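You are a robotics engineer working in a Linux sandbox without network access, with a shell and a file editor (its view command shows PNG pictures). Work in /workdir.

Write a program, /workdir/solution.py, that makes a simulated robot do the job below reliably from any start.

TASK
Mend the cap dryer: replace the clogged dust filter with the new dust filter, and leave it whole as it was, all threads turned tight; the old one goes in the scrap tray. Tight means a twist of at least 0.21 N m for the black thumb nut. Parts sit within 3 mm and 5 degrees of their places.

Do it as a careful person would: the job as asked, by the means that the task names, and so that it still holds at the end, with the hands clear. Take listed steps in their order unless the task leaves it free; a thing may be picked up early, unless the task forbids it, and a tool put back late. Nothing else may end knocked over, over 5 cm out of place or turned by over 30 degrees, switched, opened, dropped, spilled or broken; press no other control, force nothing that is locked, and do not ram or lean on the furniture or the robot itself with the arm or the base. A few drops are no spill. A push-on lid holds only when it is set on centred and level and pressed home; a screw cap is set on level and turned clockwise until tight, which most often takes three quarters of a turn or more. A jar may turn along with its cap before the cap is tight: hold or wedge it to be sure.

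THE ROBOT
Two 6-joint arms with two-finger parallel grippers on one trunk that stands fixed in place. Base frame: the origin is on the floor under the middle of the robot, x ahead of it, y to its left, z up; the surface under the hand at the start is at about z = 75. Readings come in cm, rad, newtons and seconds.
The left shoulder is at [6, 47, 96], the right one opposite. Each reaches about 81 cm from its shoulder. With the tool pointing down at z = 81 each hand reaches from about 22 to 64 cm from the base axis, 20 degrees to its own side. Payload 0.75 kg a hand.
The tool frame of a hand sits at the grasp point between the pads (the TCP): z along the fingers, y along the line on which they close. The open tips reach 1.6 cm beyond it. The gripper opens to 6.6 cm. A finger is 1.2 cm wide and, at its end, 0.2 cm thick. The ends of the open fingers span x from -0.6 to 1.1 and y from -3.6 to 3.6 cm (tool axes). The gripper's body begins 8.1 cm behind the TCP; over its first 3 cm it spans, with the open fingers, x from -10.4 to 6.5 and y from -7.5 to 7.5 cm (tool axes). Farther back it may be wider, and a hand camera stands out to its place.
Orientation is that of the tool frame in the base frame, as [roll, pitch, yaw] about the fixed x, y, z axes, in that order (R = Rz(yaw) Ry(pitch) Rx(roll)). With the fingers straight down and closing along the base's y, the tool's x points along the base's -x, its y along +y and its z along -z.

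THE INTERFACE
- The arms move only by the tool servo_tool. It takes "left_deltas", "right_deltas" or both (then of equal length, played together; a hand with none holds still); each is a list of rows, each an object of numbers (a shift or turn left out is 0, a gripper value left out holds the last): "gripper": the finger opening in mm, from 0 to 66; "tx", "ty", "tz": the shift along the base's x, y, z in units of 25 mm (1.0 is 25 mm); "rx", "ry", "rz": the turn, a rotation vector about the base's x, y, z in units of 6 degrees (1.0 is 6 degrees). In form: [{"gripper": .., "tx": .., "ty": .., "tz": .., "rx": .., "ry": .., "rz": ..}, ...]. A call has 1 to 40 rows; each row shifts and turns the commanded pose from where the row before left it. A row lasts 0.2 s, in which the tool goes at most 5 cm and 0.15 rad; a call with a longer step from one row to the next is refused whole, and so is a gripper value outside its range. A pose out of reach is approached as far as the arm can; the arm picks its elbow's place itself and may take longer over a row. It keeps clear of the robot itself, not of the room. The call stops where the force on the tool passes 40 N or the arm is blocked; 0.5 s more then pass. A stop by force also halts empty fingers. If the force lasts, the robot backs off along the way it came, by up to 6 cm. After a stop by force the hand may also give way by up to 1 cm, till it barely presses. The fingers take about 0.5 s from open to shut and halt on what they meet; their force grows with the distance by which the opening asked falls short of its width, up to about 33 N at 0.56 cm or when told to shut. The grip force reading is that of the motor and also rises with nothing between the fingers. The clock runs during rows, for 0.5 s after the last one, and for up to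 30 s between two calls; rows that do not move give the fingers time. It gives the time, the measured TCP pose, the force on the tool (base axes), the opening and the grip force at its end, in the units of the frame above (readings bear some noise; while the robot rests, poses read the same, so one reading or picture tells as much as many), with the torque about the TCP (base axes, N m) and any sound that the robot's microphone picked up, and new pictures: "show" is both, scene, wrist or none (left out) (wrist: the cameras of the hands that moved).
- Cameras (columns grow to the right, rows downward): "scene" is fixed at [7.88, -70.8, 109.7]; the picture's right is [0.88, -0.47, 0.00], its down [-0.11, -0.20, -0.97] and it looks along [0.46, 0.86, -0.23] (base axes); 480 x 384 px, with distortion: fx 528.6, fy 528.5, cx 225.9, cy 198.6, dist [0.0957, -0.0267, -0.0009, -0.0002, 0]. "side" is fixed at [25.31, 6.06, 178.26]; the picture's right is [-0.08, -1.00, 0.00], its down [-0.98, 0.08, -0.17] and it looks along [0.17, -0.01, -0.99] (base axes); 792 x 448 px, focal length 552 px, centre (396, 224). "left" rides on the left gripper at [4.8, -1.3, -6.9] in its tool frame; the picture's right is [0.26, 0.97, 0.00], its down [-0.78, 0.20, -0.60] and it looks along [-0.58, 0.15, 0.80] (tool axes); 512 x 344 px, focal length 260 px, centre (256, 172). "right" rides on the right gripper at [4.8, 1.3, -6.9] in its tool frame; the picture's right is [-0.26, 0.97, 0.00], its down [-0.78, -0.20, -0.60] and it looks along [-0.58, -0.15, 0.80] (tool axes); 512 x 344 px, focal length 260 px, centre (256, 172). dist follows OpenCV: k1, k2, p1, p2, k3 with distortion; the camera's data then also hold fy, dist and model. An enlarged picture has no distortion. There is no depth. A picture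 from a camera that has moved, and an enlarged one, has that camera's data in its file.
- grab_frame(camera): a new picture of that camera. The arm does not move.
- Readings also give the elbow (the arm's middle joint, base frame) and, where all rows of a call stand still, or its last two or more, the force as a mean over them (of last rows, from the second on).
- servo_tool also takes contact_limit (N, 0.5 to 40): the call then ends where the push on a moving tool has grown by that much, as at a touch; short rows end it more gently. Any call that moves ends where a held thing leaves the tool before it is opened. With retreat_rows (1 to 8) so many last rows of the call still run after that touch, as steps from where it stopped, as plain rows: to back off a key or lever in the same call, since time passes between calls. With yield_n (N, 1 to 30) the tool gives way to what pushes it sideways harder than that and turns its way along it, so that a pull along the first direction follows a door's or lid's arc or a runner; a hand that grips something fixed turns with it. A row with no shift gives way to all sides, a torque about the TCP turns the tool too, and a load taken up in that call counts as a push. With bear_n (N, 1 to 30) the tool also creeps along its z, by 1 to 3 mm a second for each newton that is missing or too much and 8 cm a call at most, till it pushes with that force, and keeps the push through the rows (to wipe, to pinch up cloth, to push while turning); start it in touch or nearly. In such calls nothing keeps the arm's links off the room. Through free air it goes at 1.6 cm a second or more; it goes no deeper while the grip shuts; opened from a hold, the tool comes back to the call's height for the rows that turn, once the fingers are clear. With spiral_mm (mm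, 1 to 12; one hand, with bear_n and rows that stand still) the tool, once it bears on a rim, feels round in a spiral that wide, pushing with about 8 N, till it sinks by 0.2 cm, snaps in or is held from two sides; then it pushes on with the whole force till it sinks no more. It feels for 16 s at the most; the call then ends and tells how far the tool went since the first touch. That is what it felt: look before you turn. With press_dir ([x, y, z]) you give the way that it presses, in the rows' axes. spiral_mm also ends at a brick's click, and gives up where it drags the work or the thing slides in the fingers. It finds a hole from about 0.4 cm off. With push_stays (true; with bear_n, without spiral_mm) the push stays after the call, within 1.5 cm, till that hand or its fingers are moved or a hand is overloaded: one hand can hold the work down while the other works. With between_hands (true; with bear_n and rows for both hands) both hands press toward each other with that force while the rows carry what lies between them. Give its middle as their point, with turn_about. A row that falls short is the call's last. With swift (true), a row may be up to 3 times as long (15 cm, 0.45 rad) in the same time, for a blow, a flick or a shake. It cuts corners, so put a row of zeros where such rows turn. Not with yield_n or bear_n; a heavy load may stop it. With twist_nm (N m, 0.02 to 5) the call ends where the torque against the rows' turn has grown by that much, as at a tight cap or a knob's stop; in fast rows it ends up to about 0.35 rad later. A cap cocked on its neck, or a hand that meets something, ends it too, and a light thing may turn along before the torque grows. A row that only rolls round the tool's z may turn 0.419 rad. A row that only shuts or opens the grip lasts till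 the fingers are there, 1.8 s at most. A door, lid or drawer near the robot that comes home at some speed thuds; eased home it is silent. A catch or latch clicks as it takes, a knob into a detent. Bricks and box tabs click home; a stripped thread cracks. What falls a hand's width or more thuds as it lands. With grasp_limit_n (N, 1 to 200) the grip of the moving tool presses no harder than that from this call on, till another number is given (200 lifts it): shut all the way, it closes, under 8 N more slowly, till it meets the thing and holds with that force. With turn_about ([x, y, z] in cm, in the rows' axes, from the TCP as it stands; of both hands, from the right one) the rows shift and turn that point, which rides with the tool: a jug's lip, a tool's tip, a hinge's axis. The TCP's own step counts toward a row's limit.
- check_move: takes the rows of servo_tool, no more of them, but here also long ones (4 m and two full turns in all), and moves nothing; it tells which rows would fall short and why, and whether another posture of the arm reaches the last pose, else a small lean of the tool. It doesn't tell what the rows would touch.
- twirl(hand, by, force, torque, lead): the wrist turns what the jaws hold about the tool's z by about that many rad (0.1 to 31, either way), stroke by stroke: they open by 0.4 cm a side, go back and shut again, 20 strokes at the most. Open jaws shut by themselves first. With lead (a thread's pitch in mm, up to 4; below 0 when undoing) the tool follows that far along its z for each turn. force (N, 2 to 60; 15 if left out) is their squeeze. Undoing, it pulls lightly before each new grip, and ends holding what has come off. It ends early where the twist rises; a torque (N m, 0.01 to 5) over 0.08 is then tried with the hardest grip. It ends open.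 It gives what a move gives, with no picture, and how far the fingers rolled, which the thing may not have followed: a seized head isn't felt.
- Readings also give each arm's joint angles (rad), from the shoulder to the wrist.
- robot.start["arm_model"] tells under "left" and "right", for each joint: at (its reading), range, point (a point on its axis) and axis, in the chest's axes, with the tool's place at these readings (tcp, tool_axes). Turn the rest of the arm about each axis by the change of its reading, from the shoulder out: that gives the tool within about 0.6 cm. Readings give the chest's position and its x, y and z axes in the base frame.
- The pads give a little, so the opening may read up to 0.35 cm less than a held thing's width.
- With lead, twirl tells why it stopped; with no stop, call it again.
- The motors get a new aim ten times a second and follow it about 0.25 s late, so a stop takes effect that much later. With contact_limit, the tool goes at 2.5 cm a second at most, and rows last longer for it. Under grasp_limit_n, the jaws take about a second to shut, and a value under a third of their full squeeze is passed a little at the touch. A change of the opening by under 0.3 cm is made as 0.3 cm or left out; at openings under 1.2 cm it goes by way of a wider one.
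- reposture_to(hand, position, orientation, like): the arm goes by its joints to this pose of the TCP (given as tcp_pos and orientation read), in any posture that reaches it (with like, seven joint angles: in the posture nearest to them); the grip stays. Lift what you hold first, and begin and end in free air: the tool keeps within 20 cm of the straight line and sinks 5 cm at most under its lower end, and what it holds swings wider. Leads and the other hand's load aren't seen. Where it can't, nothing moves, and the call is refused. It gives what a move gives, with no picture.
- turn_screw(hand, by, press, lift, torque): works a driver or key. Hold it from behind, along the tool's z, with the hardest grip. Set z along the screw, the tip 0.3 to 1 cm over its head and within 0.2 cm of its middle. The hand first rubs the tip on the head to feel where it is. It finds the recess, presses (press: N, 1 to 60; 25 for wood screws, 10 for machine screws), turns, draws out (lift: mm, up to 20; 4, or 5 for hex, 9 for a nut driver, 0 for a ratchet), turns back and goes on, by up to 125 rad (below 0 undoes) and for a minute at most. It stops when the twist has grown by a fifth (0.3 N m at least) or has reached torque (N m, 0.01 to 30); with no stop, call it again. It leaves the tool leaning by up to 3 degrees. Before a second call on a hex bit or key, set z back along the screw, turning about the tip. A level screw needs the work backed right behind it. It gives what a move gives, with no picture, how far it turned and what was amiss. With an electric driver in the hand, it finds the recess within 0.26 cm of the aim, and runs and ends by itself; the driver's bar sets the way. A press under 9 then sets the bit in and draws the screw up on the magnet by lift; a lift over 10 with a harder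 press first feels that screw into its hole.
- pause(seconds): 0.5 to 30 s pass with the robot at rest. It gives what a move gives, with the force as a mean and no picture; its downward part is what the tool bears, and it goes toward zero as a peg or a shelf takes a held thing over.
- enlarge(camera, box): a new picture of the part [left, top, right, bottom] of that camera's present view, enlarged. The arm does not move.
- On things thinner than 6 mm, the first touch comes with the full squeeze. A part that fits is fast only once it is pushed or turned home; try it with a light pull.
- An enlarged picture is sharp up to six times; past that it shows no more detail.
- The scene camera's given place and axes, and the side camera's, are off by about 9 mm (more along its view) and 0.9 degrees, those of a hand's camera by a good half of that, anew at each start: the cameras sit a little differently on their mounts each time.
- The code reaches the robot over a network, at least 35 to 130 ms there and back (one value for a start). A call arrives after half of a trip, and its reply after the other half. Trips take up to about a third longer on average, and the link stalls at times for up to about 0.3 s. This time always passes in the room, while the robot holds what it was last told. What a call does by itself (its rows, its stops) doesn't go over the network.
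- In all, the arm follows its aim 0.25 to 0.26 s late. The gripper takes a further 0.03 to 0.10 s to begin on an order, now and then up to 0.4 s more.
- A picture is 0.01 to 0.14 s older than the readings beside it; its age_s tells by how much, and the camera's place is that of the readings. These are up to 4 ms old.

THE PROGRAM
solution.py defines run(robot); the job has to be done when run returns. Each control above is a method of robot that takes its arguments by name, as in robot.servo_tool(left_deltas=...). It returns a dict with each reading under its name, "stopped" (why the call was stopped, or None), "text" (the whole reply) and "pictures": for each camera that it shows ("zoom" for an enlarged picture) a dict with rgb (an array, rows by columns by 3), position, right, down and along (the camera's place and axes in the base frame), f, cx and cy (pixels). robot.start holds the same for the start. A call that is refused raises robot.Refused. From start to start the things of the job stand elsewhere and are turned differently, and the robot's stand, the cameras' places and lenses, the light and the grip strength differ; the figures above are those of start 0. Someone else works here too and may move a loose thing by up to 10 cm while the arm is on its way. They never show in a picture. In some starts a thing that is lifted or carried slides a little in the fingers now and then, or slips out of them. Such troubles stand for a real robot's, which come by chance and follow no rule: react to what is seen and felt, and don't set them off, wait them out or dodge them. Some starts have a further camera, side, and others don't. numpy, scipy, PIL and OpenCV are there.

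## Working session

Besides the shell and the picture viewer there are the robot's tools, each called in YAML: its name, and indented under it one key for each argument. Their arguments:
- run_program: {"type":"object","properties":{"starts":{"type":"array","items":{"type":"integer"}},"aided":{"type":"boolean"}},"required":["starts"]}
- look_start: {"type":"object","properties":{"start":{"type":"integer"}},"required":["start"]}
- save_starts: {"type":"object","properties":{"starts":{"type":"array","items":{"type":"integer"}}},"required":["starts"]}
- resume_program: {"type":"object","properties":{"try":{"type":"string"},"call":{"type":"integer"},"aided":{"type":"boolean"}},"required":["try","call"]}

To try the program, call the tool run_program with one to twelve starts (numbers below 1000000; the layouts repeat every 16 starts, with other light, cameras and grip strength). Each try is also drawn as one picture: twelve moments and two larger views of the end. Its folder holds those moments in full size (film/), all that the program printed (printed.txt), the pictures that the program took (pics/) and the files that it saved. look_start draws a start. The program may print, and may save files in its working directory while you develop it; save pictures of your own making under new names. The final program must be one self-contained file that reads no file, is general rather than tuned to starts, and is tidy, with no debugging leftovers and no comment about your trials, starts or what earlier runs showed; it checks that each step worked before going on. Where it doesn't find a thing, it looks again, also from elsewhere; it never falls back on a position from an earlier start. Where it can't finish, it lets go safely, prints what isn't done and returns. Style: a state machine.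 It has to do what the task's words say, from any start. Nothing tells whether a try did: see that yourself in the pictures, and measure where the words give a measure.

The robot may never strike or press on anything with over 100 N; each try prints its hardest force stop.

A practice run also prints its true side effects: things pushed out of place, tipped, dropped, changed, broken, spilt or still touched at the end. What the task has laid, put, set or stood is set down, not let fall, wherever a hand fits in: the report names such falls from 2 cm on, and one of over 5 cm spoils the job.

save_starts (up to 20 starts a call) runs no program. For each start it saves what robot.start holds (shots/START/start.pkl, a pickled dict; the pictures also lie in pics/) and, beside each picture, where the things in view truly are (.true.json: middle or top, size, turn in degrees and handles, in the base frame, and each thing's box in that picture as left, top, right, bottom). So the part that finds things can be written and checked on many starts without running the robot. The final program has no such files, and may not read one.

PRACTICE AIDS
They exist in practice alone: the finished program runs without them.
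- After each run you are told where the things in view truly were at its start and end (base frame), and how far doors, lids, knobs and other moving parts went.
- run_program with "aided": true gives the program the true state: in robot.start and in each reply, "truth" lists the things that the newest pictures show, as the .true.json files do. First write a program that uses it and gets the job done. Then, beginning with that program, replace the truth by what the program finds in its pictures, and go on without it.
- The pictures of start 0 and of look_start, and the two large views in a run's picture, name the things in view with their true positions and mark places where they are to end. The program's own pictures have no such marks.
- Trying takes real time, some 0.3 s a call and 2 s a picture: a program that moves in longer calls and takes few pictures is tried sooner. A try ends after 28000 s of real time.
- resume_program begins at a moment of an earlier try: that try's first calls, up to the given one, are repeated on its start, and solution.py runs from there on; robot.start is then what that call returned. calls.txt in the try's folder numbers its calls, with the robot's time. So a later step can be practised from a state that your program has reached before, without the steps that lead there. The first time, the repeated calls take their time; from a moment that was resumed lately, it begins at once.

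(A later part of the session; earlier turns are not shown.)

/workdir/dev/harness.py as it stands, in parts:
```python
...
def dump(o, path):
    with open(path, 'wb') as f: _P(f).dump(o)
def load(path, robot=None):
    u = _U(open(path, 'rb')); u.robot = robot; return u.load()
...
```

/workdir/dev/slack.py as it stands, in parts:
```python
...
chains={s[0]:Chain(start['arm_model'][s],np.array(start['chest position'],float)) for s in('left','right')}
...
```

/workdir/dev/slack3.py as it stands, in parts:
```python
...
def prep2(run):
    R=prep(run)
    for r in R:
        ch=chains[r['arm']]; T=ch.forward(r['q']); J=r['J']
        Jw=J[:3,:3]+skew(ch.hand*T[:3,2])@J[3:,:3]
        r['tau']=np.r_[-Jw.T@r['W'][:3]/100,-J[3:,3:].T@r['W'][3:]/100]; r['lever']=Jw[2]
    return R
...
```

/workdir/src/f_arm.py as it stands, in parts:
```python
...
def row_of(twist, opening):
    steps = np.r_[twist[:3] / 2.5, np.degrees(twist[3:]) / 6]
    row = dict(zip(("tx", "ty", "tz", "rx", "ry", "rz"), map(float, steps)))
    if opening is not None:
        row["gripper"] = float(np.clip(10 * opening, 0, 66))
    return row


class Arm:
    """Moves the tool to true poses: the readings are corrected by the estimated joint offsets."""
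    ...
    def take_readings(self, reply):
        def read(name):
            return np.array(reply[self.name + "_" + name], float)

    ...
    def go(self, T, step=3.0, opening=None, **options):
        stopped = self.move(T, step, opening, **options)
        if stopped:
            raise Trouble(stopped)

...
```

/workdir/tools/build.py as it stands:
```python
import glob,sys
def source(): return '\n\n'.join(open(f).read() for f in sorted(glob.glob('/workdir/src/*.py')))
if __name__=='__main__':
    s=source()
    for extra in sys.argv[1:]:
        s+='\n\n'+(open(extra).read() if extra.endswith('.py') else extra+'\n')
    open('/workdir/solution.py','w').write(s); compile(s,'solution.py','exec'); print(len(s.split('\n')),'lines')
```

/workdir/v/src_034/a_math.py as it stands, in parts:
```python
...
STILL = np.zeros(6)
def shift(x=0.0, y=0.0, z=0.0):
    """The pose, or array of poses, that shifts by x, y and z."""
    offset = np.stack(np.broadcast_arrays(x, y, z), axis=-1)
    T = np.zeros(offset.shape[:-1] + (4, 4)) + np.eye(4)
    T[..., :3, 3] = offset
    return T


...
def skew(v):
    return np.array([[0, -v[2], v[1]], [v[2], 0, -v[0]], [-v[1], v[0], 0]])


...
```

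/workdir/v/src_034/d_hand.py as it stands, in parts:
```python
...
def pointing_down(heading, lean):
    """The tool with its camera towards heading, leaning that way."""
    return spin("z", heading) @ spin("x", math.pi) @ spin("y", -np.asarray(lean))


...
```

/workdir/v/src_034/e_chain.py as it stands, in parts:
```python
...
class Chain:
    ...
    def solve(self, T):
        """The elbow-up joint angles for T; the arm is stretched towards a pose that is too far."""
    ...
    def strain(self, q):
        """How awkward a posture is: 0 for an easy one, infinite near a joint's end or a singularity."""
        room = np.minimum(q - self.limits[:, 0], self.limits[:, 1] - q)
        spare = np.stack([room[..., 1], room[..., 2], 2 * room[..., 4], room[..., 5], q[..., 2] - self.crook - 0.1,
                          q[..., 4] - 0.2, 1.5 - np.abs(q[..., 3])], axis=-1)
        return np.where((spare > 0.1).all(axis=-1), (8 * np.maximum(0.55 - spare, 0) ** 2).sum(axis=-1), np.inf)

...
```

View /workdir/v/m.png

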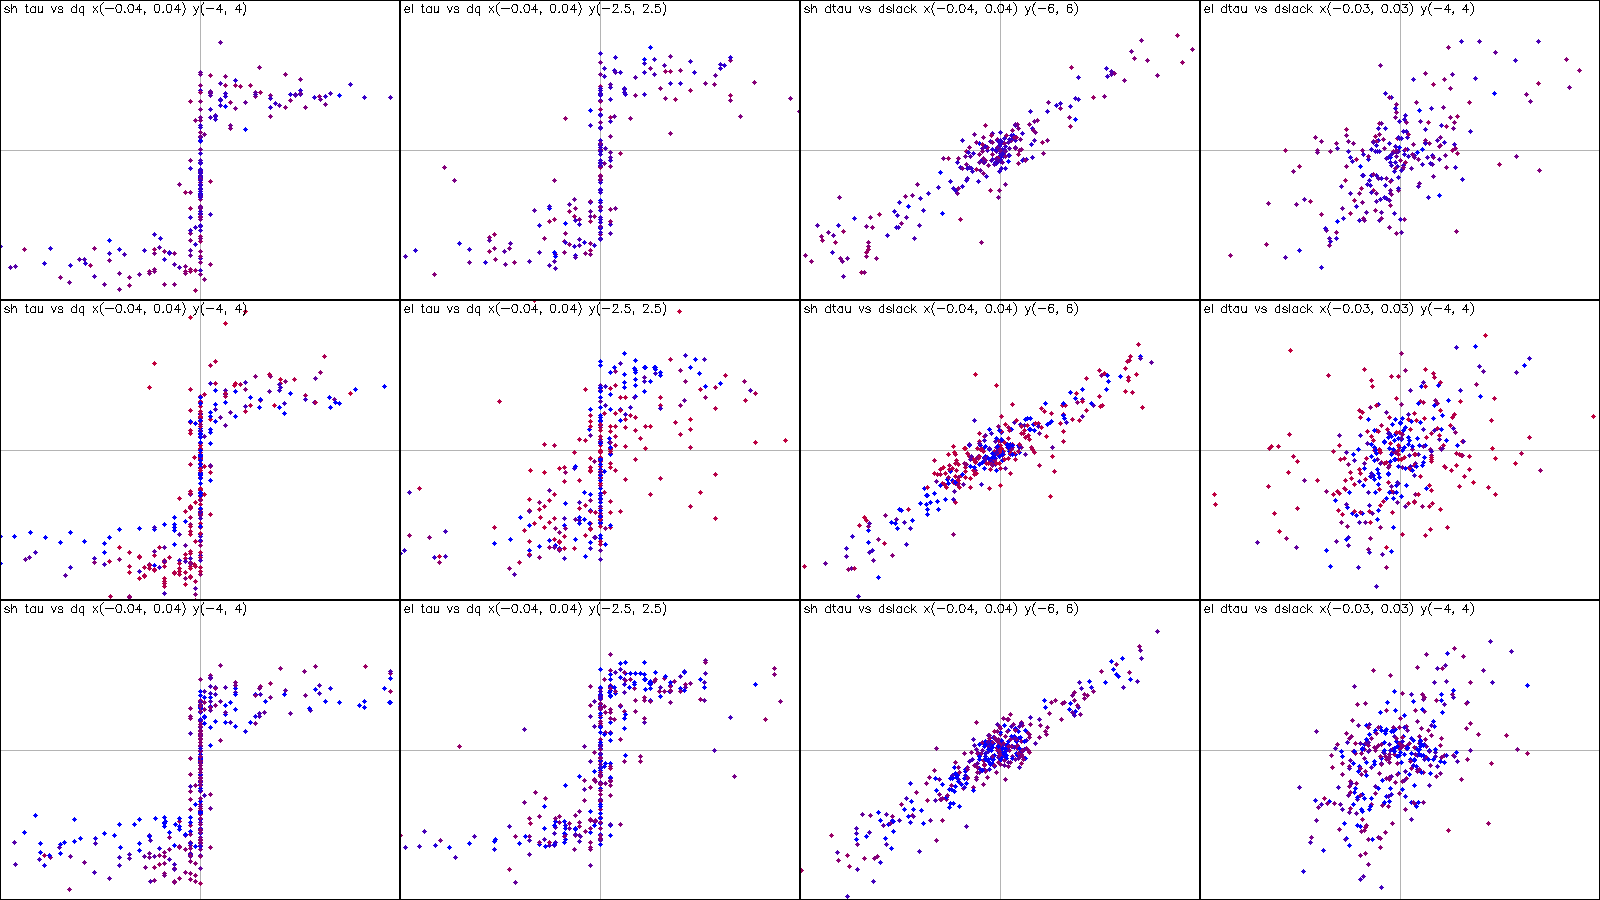

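```bash
cd /workdir; grep -l twirl runs/*/calls.txt; grep -n twirl dev/*.py | head; cat > dev/tq.py <<'E'
exec(open('/workdir/dev/slack3.py').read().split("if __name__=='__main__':\n  ims")[0])
R=prep2(sys.argv[1])
for a,b in zip(R,R[1:]):
    if int(sys.argv[2])<=b['n']<=int(sys.argv[3]) and a['arm']==b['arm']:
        c=np.linalg.solve((a['J']+b['J'])/2,b['d'])
        print(b['n'],'%2d'%b['k'],'bear' if b['odd'] else '    ','cmd',(1000*c).round().astype(int),'moved',(1000*(b['q']-a['q'])).round().astype(int),'tau',b['tau'],b['p'])
E
python3 dev/tq.py 035_start27 118 148; python3 dev/tq.py 035_start16 468 483
```

```text
runs/006_start7/calls.txt
runs/010_start4/calls.txt
runs/012_start4/calls.txt
runs/013_start4/calls.txt
runs/014_start4/calls.txt
runs/015_start4/calls.txt
runs/016_start4/calls.txt
runs/017_start4/calls.txt
runs/018_start4/calls.txt
runs/019_start4/calls.txt
runs/020_start4/calls.txt
runs/021_start4/calls.txt
runs/022_start4/calls.txt
runs/023_start4/calls.txt
runs/024_start4/calls.txt
runs/025_start4/calls.txt
runs/026_start4/calls.txt
118  1      cmd [0 0 0 0 0 0] moved [ 0 -2  1  2  0  0] tau [ 0.28 -2.28 -0.17  0.08  0.03  0.01] [48.17  7.35 83.69]
120  2      cmd [  2 -18   8  -2  -7 -15] moved [ -2  -1  -5   0   4 -19] tau [-0.24 -3.38 -1.62  0.07  0.19 -0.  ] [48.2   7.35 83.95]
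121  1      cmd [ 1 -9  2 -2 -4  4] moved [ 0 -9  0 -2 -4  0] tau [ 0.56 -3.34 -1.28 -0.08  0.06 -0.01] [48.33  7.23 84.49]
122 33      cmd [ 0 13 -3 -1  2 -2] moved [ 3  3  0 -5 -5  5] tau [-0.32 -2.37 -0.76  0.07  0.21  0.02] [48.38  7.12 84.27]
123  1      cmd [0 0 0 0 0 0] moved [ 0  0 -2  0  2  0] tau [ 0.05 -1.63 -1.19  0.06  0.26 -0.01] [48.35  7.13 84.32]
125  1      cmd [  1  20 -16   6  17  15] moved [ 0 -1 -7  4 14  3] tau [ 0.36  0.42 -0.28  0.04 -0.08  0.02] [48.27  7.15 84.61]
126  1      cmd [ 0  3  0  2 -4  7] moved [0 0 0 7 0 2] tau [-0.19  0.7   0.47  0.09 -0.25  0.03] [48.2   7.05 84.6 ]
127  1      cmd [ 0  3  0 -5  0  6] moved [ 0  3 -7 -4  2 14] tau [ 0.29  1.59 -0.87 -0.1   0.29  0.01] [48.32  7.03 84.66]
128 33      cmd [  1 -13  -2   2   2   2] moved [ 0  5 -5  0  1  7] tau [ 0.33 -1.51 -0.77  0.05  0.02 -0.04] [48.26  6.95 84.46]
129  1      cmd [0 0 0 0 0 0] moved [ 0  0 -2  0  0  0] tau [ 0.2  -0.96 -0.04  0.06  0.02 -0.04] [48.27  6.95 84.47]
131  1      cmd [  4 -19  21  -1 -11 -29] moved [  0  -8  23   0 -15 -28] tau [-0.63 -2.94  0.5  -0.09 -0.21 -0.05] [48.19  7.04 84.35]
132  1      cmd [ 2  2 -5 -2  4  2] moved [ 0 -2 -2  0  1  0] tau [ 0.38 -1.94 -1.32 -0.05  0.24 -0.06] [48.21  7.01 84.53]
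133 33      cmd [-2  9  2  2 -2  0] moved [ 6  7  2 -2  4  2] tau [-0.36 -2.46  0.73  0.06 -0.27  0.01] [47.88  6.96 84.03]
134  1      cmd [0 0 0 0 0 0] moved [ 0  0  0  2  0 -2] tau [-0.3  -2.68  0.09  0.05 -0.13 -0.01] [47.88  6.96 84.05]
136  2      cmd [  2 -14  -1  -2   2  -1] moved [ 0 -5  2  0  2  0] tau [-0.21 -3.39 -1.49  0.04  0.27 -0.03] [47.93  6.97 84.29]
137  1      cmd [ 1 -5  1 -2 -2 -1] moved [ 0 -2 -7 -5  5  0] tau [ 0.46 -3.8  -1.83 -0.08  0.27 -0.05] [48.06  7.   84.66]
138  1      cmd [ 0 15  1  4 -5  0] moved [ 0  0 -2  2 -5  2] tau [ 0.46 -1.34  0.05  0.06 -0.18  0.02] [48.08  6.89 84.66]
139 33      cmd [-1 -1 -3 -2  2  2] moved [  1   3 -12  -4   7   2] tau [-0.26 -1.39  0.67  0.07 -0.27 -0.04] [48.14  6.71 84.81]
140  1      cmd [0 0 0 0 0 0] moved [ 0  0  0  0 -2  0] tau [-0.09 -1.63  0.56  0.07 -0.24 -0.04] [48.14  6.71 84.81]
142  1      cmd [  4 -15  21   5  -7  11] moved [  0  -5  24   4 -11   3] tau [-0.49 -3.16  0.5   0.11 -0.26  0.05] [47.89  6.89 84.41]
143  1      cmd [ 1  5 -7  0  4  4] moved [ 0 -2  2  3 -1  3] tau [-0.23 -2.98  0.39  0.05 -0.28  0.06] [47.81  6.85 84.39]
144  1      cmd [ 0 17 -9 -2 10 -2] moved [0 0 5 0 0 0] tau [-0.02 -1.16 -0.14 -0.05  0.14  0.  ] [47.74  6.9  84.33]
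145 33      cmd [ -2 -11   2   2  -2   0] moved [  6  -3 -14  -2   8   4] tau [-0.04 -1.3   0.77  0.06 -0.27  0.03] [47.74  6.59 84.84]
146  1      cmd [0 0 0 0 0 0] moved [ 0  0  2  0 -1  0] tau [ 0.2  -1.17  0.77  0.05 -0.28 -0.  ] [47.74  6.6  84.84]
148  1      cmd [0 0 0 0 0 0] moved [0 0 0 0 0 0] tau [-0.33 -1.32  0.5  -0.04 -0.16 -0.02] [47.74  6.62 84.85]
468  2      cmd [  -9  -82  222   24 -203  -57] moved [  -5  -49  201   24 -193  -52] tau [ 0.08 -2.75  0.74  0.11 -0.15  0.01] [43.6   4.97 91.58]
469  1      cmd [0 0 0 0 0 0] moved [-2 -2  3  2 -2  0] tau [-0.26 -2.49  0.98  0.07 -0.25 -0.01] [43.61  4.99 91.57]
471  1      cmd [-2 12 -2  6 10 -5] moved [ 0 -2  4  4  2 -7] tau [-0.44 -1.55 -0.06  0.05  0.25  0.02] [43.48  5.03 91.54]
472  2      cmd [  0  14  24   3 -22  -6] moved [  0   0  15   5 -11  -6] tau [-0.11  1.73  0.84  0.01  0.   -0.01] [43.34  5.04 91.12]
473  1      cmd [0 0 0 0 0 0] moved [0 0 0 0 0 0] tau [ 0.24  1.19  0.62 -0.   -0.04 -0.03] [43.33  5.05 91.1 ]
475  2      cmd [ -1   8  10  -1 -17  -3] moved [  0   5  13   0 -16  -3] tau [-0.27  1.71  1.31  0.01 -0.29  0.03] [43.36  5.04 90.48]
476  1      cmd [ 0  4 -7 -1  4  4] moved [0 0 0 0 0 0] tau [-0.33  1.54  1.05  0.04 -0.28  0.02] [43.35  5.05 90.45]
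477  1      cmd [ 0  4 -7 -1  3  1] moved [0 7 0 0 0 0] tau [-0.26  1.71 -0.28  0.04 -0.05  0.02] [43.33  5.11 90.08]
478  1      cmd [  0 -27  -4  -1  -2   4] moved [0 0 0 0 0 3] tau [ 0.05 -2.37 -1.37 -0.07 -0.16  0.  ] [43.34  5.1  90.09]
479  1      cmd [ 0 -4 -5 -1  1 -3] moved [ 0  0 -9 -4  2  2] tau [ 0.27 -2.14 -1.16 -0.06 -0.07 -0.05] [43.49  5.04 90.31]
480  1      cmd [ 0 -3  4  3  0 -4] moved [-1 -1  0  4 -3 -3] tau [-0.65 -3.74 -0.43  0.08 -0.29 -0.  ] [43.53  4.93 90.39]
481  8 bear cmd [0 0 0 0 0 0] moved [ -2 -14  40   7 -54 -11] tau [ 0.55  2.14  2.79  0.03 -0.38 -0.02] [43.69  4.78 90.02]
482  8 bear cmd [0 0 0 0 0 0] moved [ 0  0  2  2 -2  0] tau [ 0.54  1.97  2.43  0.02 -0.34 -0.01] [43.7   4.77 90.02]
483  8 bear cmd [0 0 0 0 0 0] moved [   0   28  138   12 -173  -54] tau [ 0.06  2.78  1.62  0.09 -0.34  0.07] [43.45  5.12 84.48]
```

```bash
cd /workdir; cat > dev/exp3.py <<'E'
def run(robot):
    import pickle
    rng=np.random.default_rng(1); arm=Arm(robot,'left'); log=[]
    def call(tws,tag):
        r=robot.servo_tool(left_deltas=[row_of(t,None) for t in tws]); arm.take_readings(r)
        log.append(dict(tag=tag,d=np.sum(tws,0),q=arm.q.copy(),T=arm.reading,W=np.r_[r['left_contact_force'],r['left_moment']],J=arm.jacobian,stop=r['stopped']))
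    for x,y,z,lean in ((50,12,101,0.5),(40,25,102,0.15)):
        h=math.atan2(47-y,6-x)
        T=shift(x,y,z)@pointing_down(h,lean); print(arm.chain.solve(T),arm.chain.strain(arm.chain.solve(T)))
        arm.go(T)
        call([STILL]*6,'start')
        J=arm.jacobian
        for j in (1,2,4,0):
            for s in [1]*7+[-1]*14+[1]*7:
                dq=np.zeros(6); dq[j]=s*(0.005 if j==1 else 0.003 if j else 0.0015)
                call([J@dq]+[STILL]*5,'ramp%d'%j)
        tot=np.zeros(6)
        for k in range(60):
            want=rng.normal(0,1,6)*[0.003,0.012,0.01,0.006,0.008,0.006]; call([J@(want-tot)]+[STILL]*5,'rand'); tot=want
    pickle.dump(log,open('log.pkl','wb'))
E
python3 tools/build.py dev/exp3.py
```

```text
1992 lines
```

run_program:
  starts: [8]
  aided: true

```text
start 8: the program ran to its end; ended at 612 s after 348 calls; force stops 0; side effects: none; picture: runs/036_start8/film.png
truly, at the start (base frame, cm): dryer base middle [31.6, 0.7, 81.5], turned -90.0 degrees; dust filter middle [32.5, 28.5, 77.0], turned -135.0 degrees; air hood middle [31.6, 0.7, 88.0], turned -90.0 degrees; dome cage middle [31.6, 0.7, 93.1], turned -90.0 degrees; black thumb nut middle [31.6, 8.9, 82.5], turned -90.0 degrees; black thumb nut middle [31.5, -7.5, 82.5], turned -90.0 degrees; dryer scrap top [46.9, -16.6, 76.2], turned -91.0 degrees; scrap tray middle [46.9, -16.6, 77.0], turned -91.0 degrees; cap dryer board middle [37.3, 8.1, 75.4], turned -91.0 degrees; cap brush middle [45.9, -37.8, 76.6], turned -62.0 degrees
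truly, at the end (base frame, cm): dryer base middle [31.6, 0.7, 81.5], turned -90.0 degrees; dust filter middle [32.5, 28.5, 77.0], turned -135.0 degrees; air hood middle [31.6, 0.7, 88.0], turned -90.0 degrees; dome cage middle [31.6, 0.7, 93.1], turned -90.0 degrees; black thumb nut middle [31.6, 8.9, 82.5], turned -90.0 degrees; black thumb nut middle [31.5, -7.5, 82.5], turned -90.0 degrees; dryer scrap top [46.9, -16.6, 76.2], turned -91.0 degrees; scrap tray middle [46.9, -16.6, 77.0], turned -91.0 degrees; cap dryer board middle [37.3, 8.1, 75.4], turned -91.0 degrees; cap brush middle [45.9, -37.8, 76.6], turned -62.0 degrees; box lid middle [51.3, 55.8, 85.0], turned -88.0 degrees; baseball cap middle [54.4, 55.4, 82.4], its own corners [[41.5, 63.4, 78.8], [41.5, 49.1, 77.7], [62.3, 48.0, 81.0], [62.0, 61.6, 83.2]], 71% lying open; cap dryer leaflet middle [71.6, 11.1, 88.3], turned -101.0 degrees; baseball cap middle [52.2, 56.4, 79.9], its own corners [[37.3, 63.0, 76.5], [38.3, 48.0, 76.3], [59.3, 48.8, 76.5], [65.0, 65.7, 81.2]], 68% lying open; baseball cap middle [51.9, 56.4, 79.6], its own corners [[38.3, 63.6, 75.6], [38.9, 48.2, 75.6], [59.7, 50.3, 76.4], [59.8, 63.9, 76.6]], 70% lying open; storage box middle [51.3, 55.8, 80.0], turned -88.0 degrees
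[ 6.72096647e-01  3.85367901e-01  1.28704708e+00 -7.76199943e-05
  9.69177683e-01  1.61066876e-04] 0.0
[ 5.74449682e-01  6.03106776e-02  1.63909878e+00 -2.25146477e-05
  1.29218320e+00  1.49417640e-04] 0.0
```

```bash
cd /workdir; cat > dev/e3.py <<'E'
exec(open('/workdir/dev/slack3.py').read().split("if __name__=='__main__':\n  ims")[0])
L=pickle.load(open(sys.argv[1],'rb')); ch=chains['l']
def tau(r):
    J=r['J']; Jw=J[:3,:3]+skew(ch.hand*r['T'][:3,2])@J[3:,:3]
    return np.r_[-Jw.T@r['W'][:3]/100,-J[3:,3:].T@r['W'][3:]]
segs=[]
for r in L:
    if r['tag']=='start': segs.append([])
    segs[-1].append(r)
def lines(ys,title,w=800,h=220):
    im=np.full((h,w,3),255,np.uint8); lo=min(y.min() for y in ys); hi=max(y.max() for y in ys)
    for y,c in zip(ys,[(0,0,0),(0,0,255),(255,0,0),(0,160,0)]):
        cv2.polylines(im,[np.int32(np.c_[np.linspace(0,w-1,len(y)),h-5-(y-lo)/(hi-lo)*(h-20)])],False,c,1,cv2.LINE_AA)
    cv2.putText(im,'%s %.0f..%.0f'%(title,lo,hi),(3,12),0,.45,(0,0,0)); return im
cols=[]
for S in segs:
    q=np.array([r['q'] for r in S]); t=np.array([tau(r) for r in S]); J=S[0]['J']
    c=np.linalg.solve(J,np.cumsum([r['d'] for r in S],0).T).T; q=q-q[0]
    ims=[]
    for j in (0,1,2,4):
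        s=c[:,j]-q[:,j]; K=np.polyfit(t[:,j],s,1); print(j,'K',1/K[0],'res',1000*(s-np.polyval(K,t[:,j])).std(),'tau',np.percentile(t[:,j],[3,97]))
        Kj=[150,150,200,0,50][j]
        ims.append(lines([1000*c[:,j],1000*q[:,j],1000*(q[:,j]+t[:,j]/Kj)],'joint %d cmd(black) q(red) q+tau/K(blue)'%j))
    cols.append(np.vstack(ims))
cv2.imwrite('/workdir/v/m.png',np.hstack(cols))
E
rm -f v/m.png; python3 dev/e3.py runs/036_start8/log.pkl
```

```text
0 K 1901.9636108198374 res 1.5376515144789102 tau [-0.46  0.43]
1 K 151.22515956018694 res 3.1795466929171656 tau [-2.84  1.64]
2 K 417.3042995354514 res 4.4016304449545895 tau [-1.37  1.18]
4 K 704.4517451493181 res 4.096720739343686 tau [-0.24  0.23]
0 K 698.4535720473125 res 2.191108256461447 tau [-0.39  0.39]
1 K 152.59991188883768 res 2.8464634370316446 tau [-2.33  1.18]
2 K 279.29179891734594 res 3.518702663885957 tau [-1.48  1.23]
4 K 242.97279579610114 res 3.3231117249140496 tau [-0.23  0.23]
```

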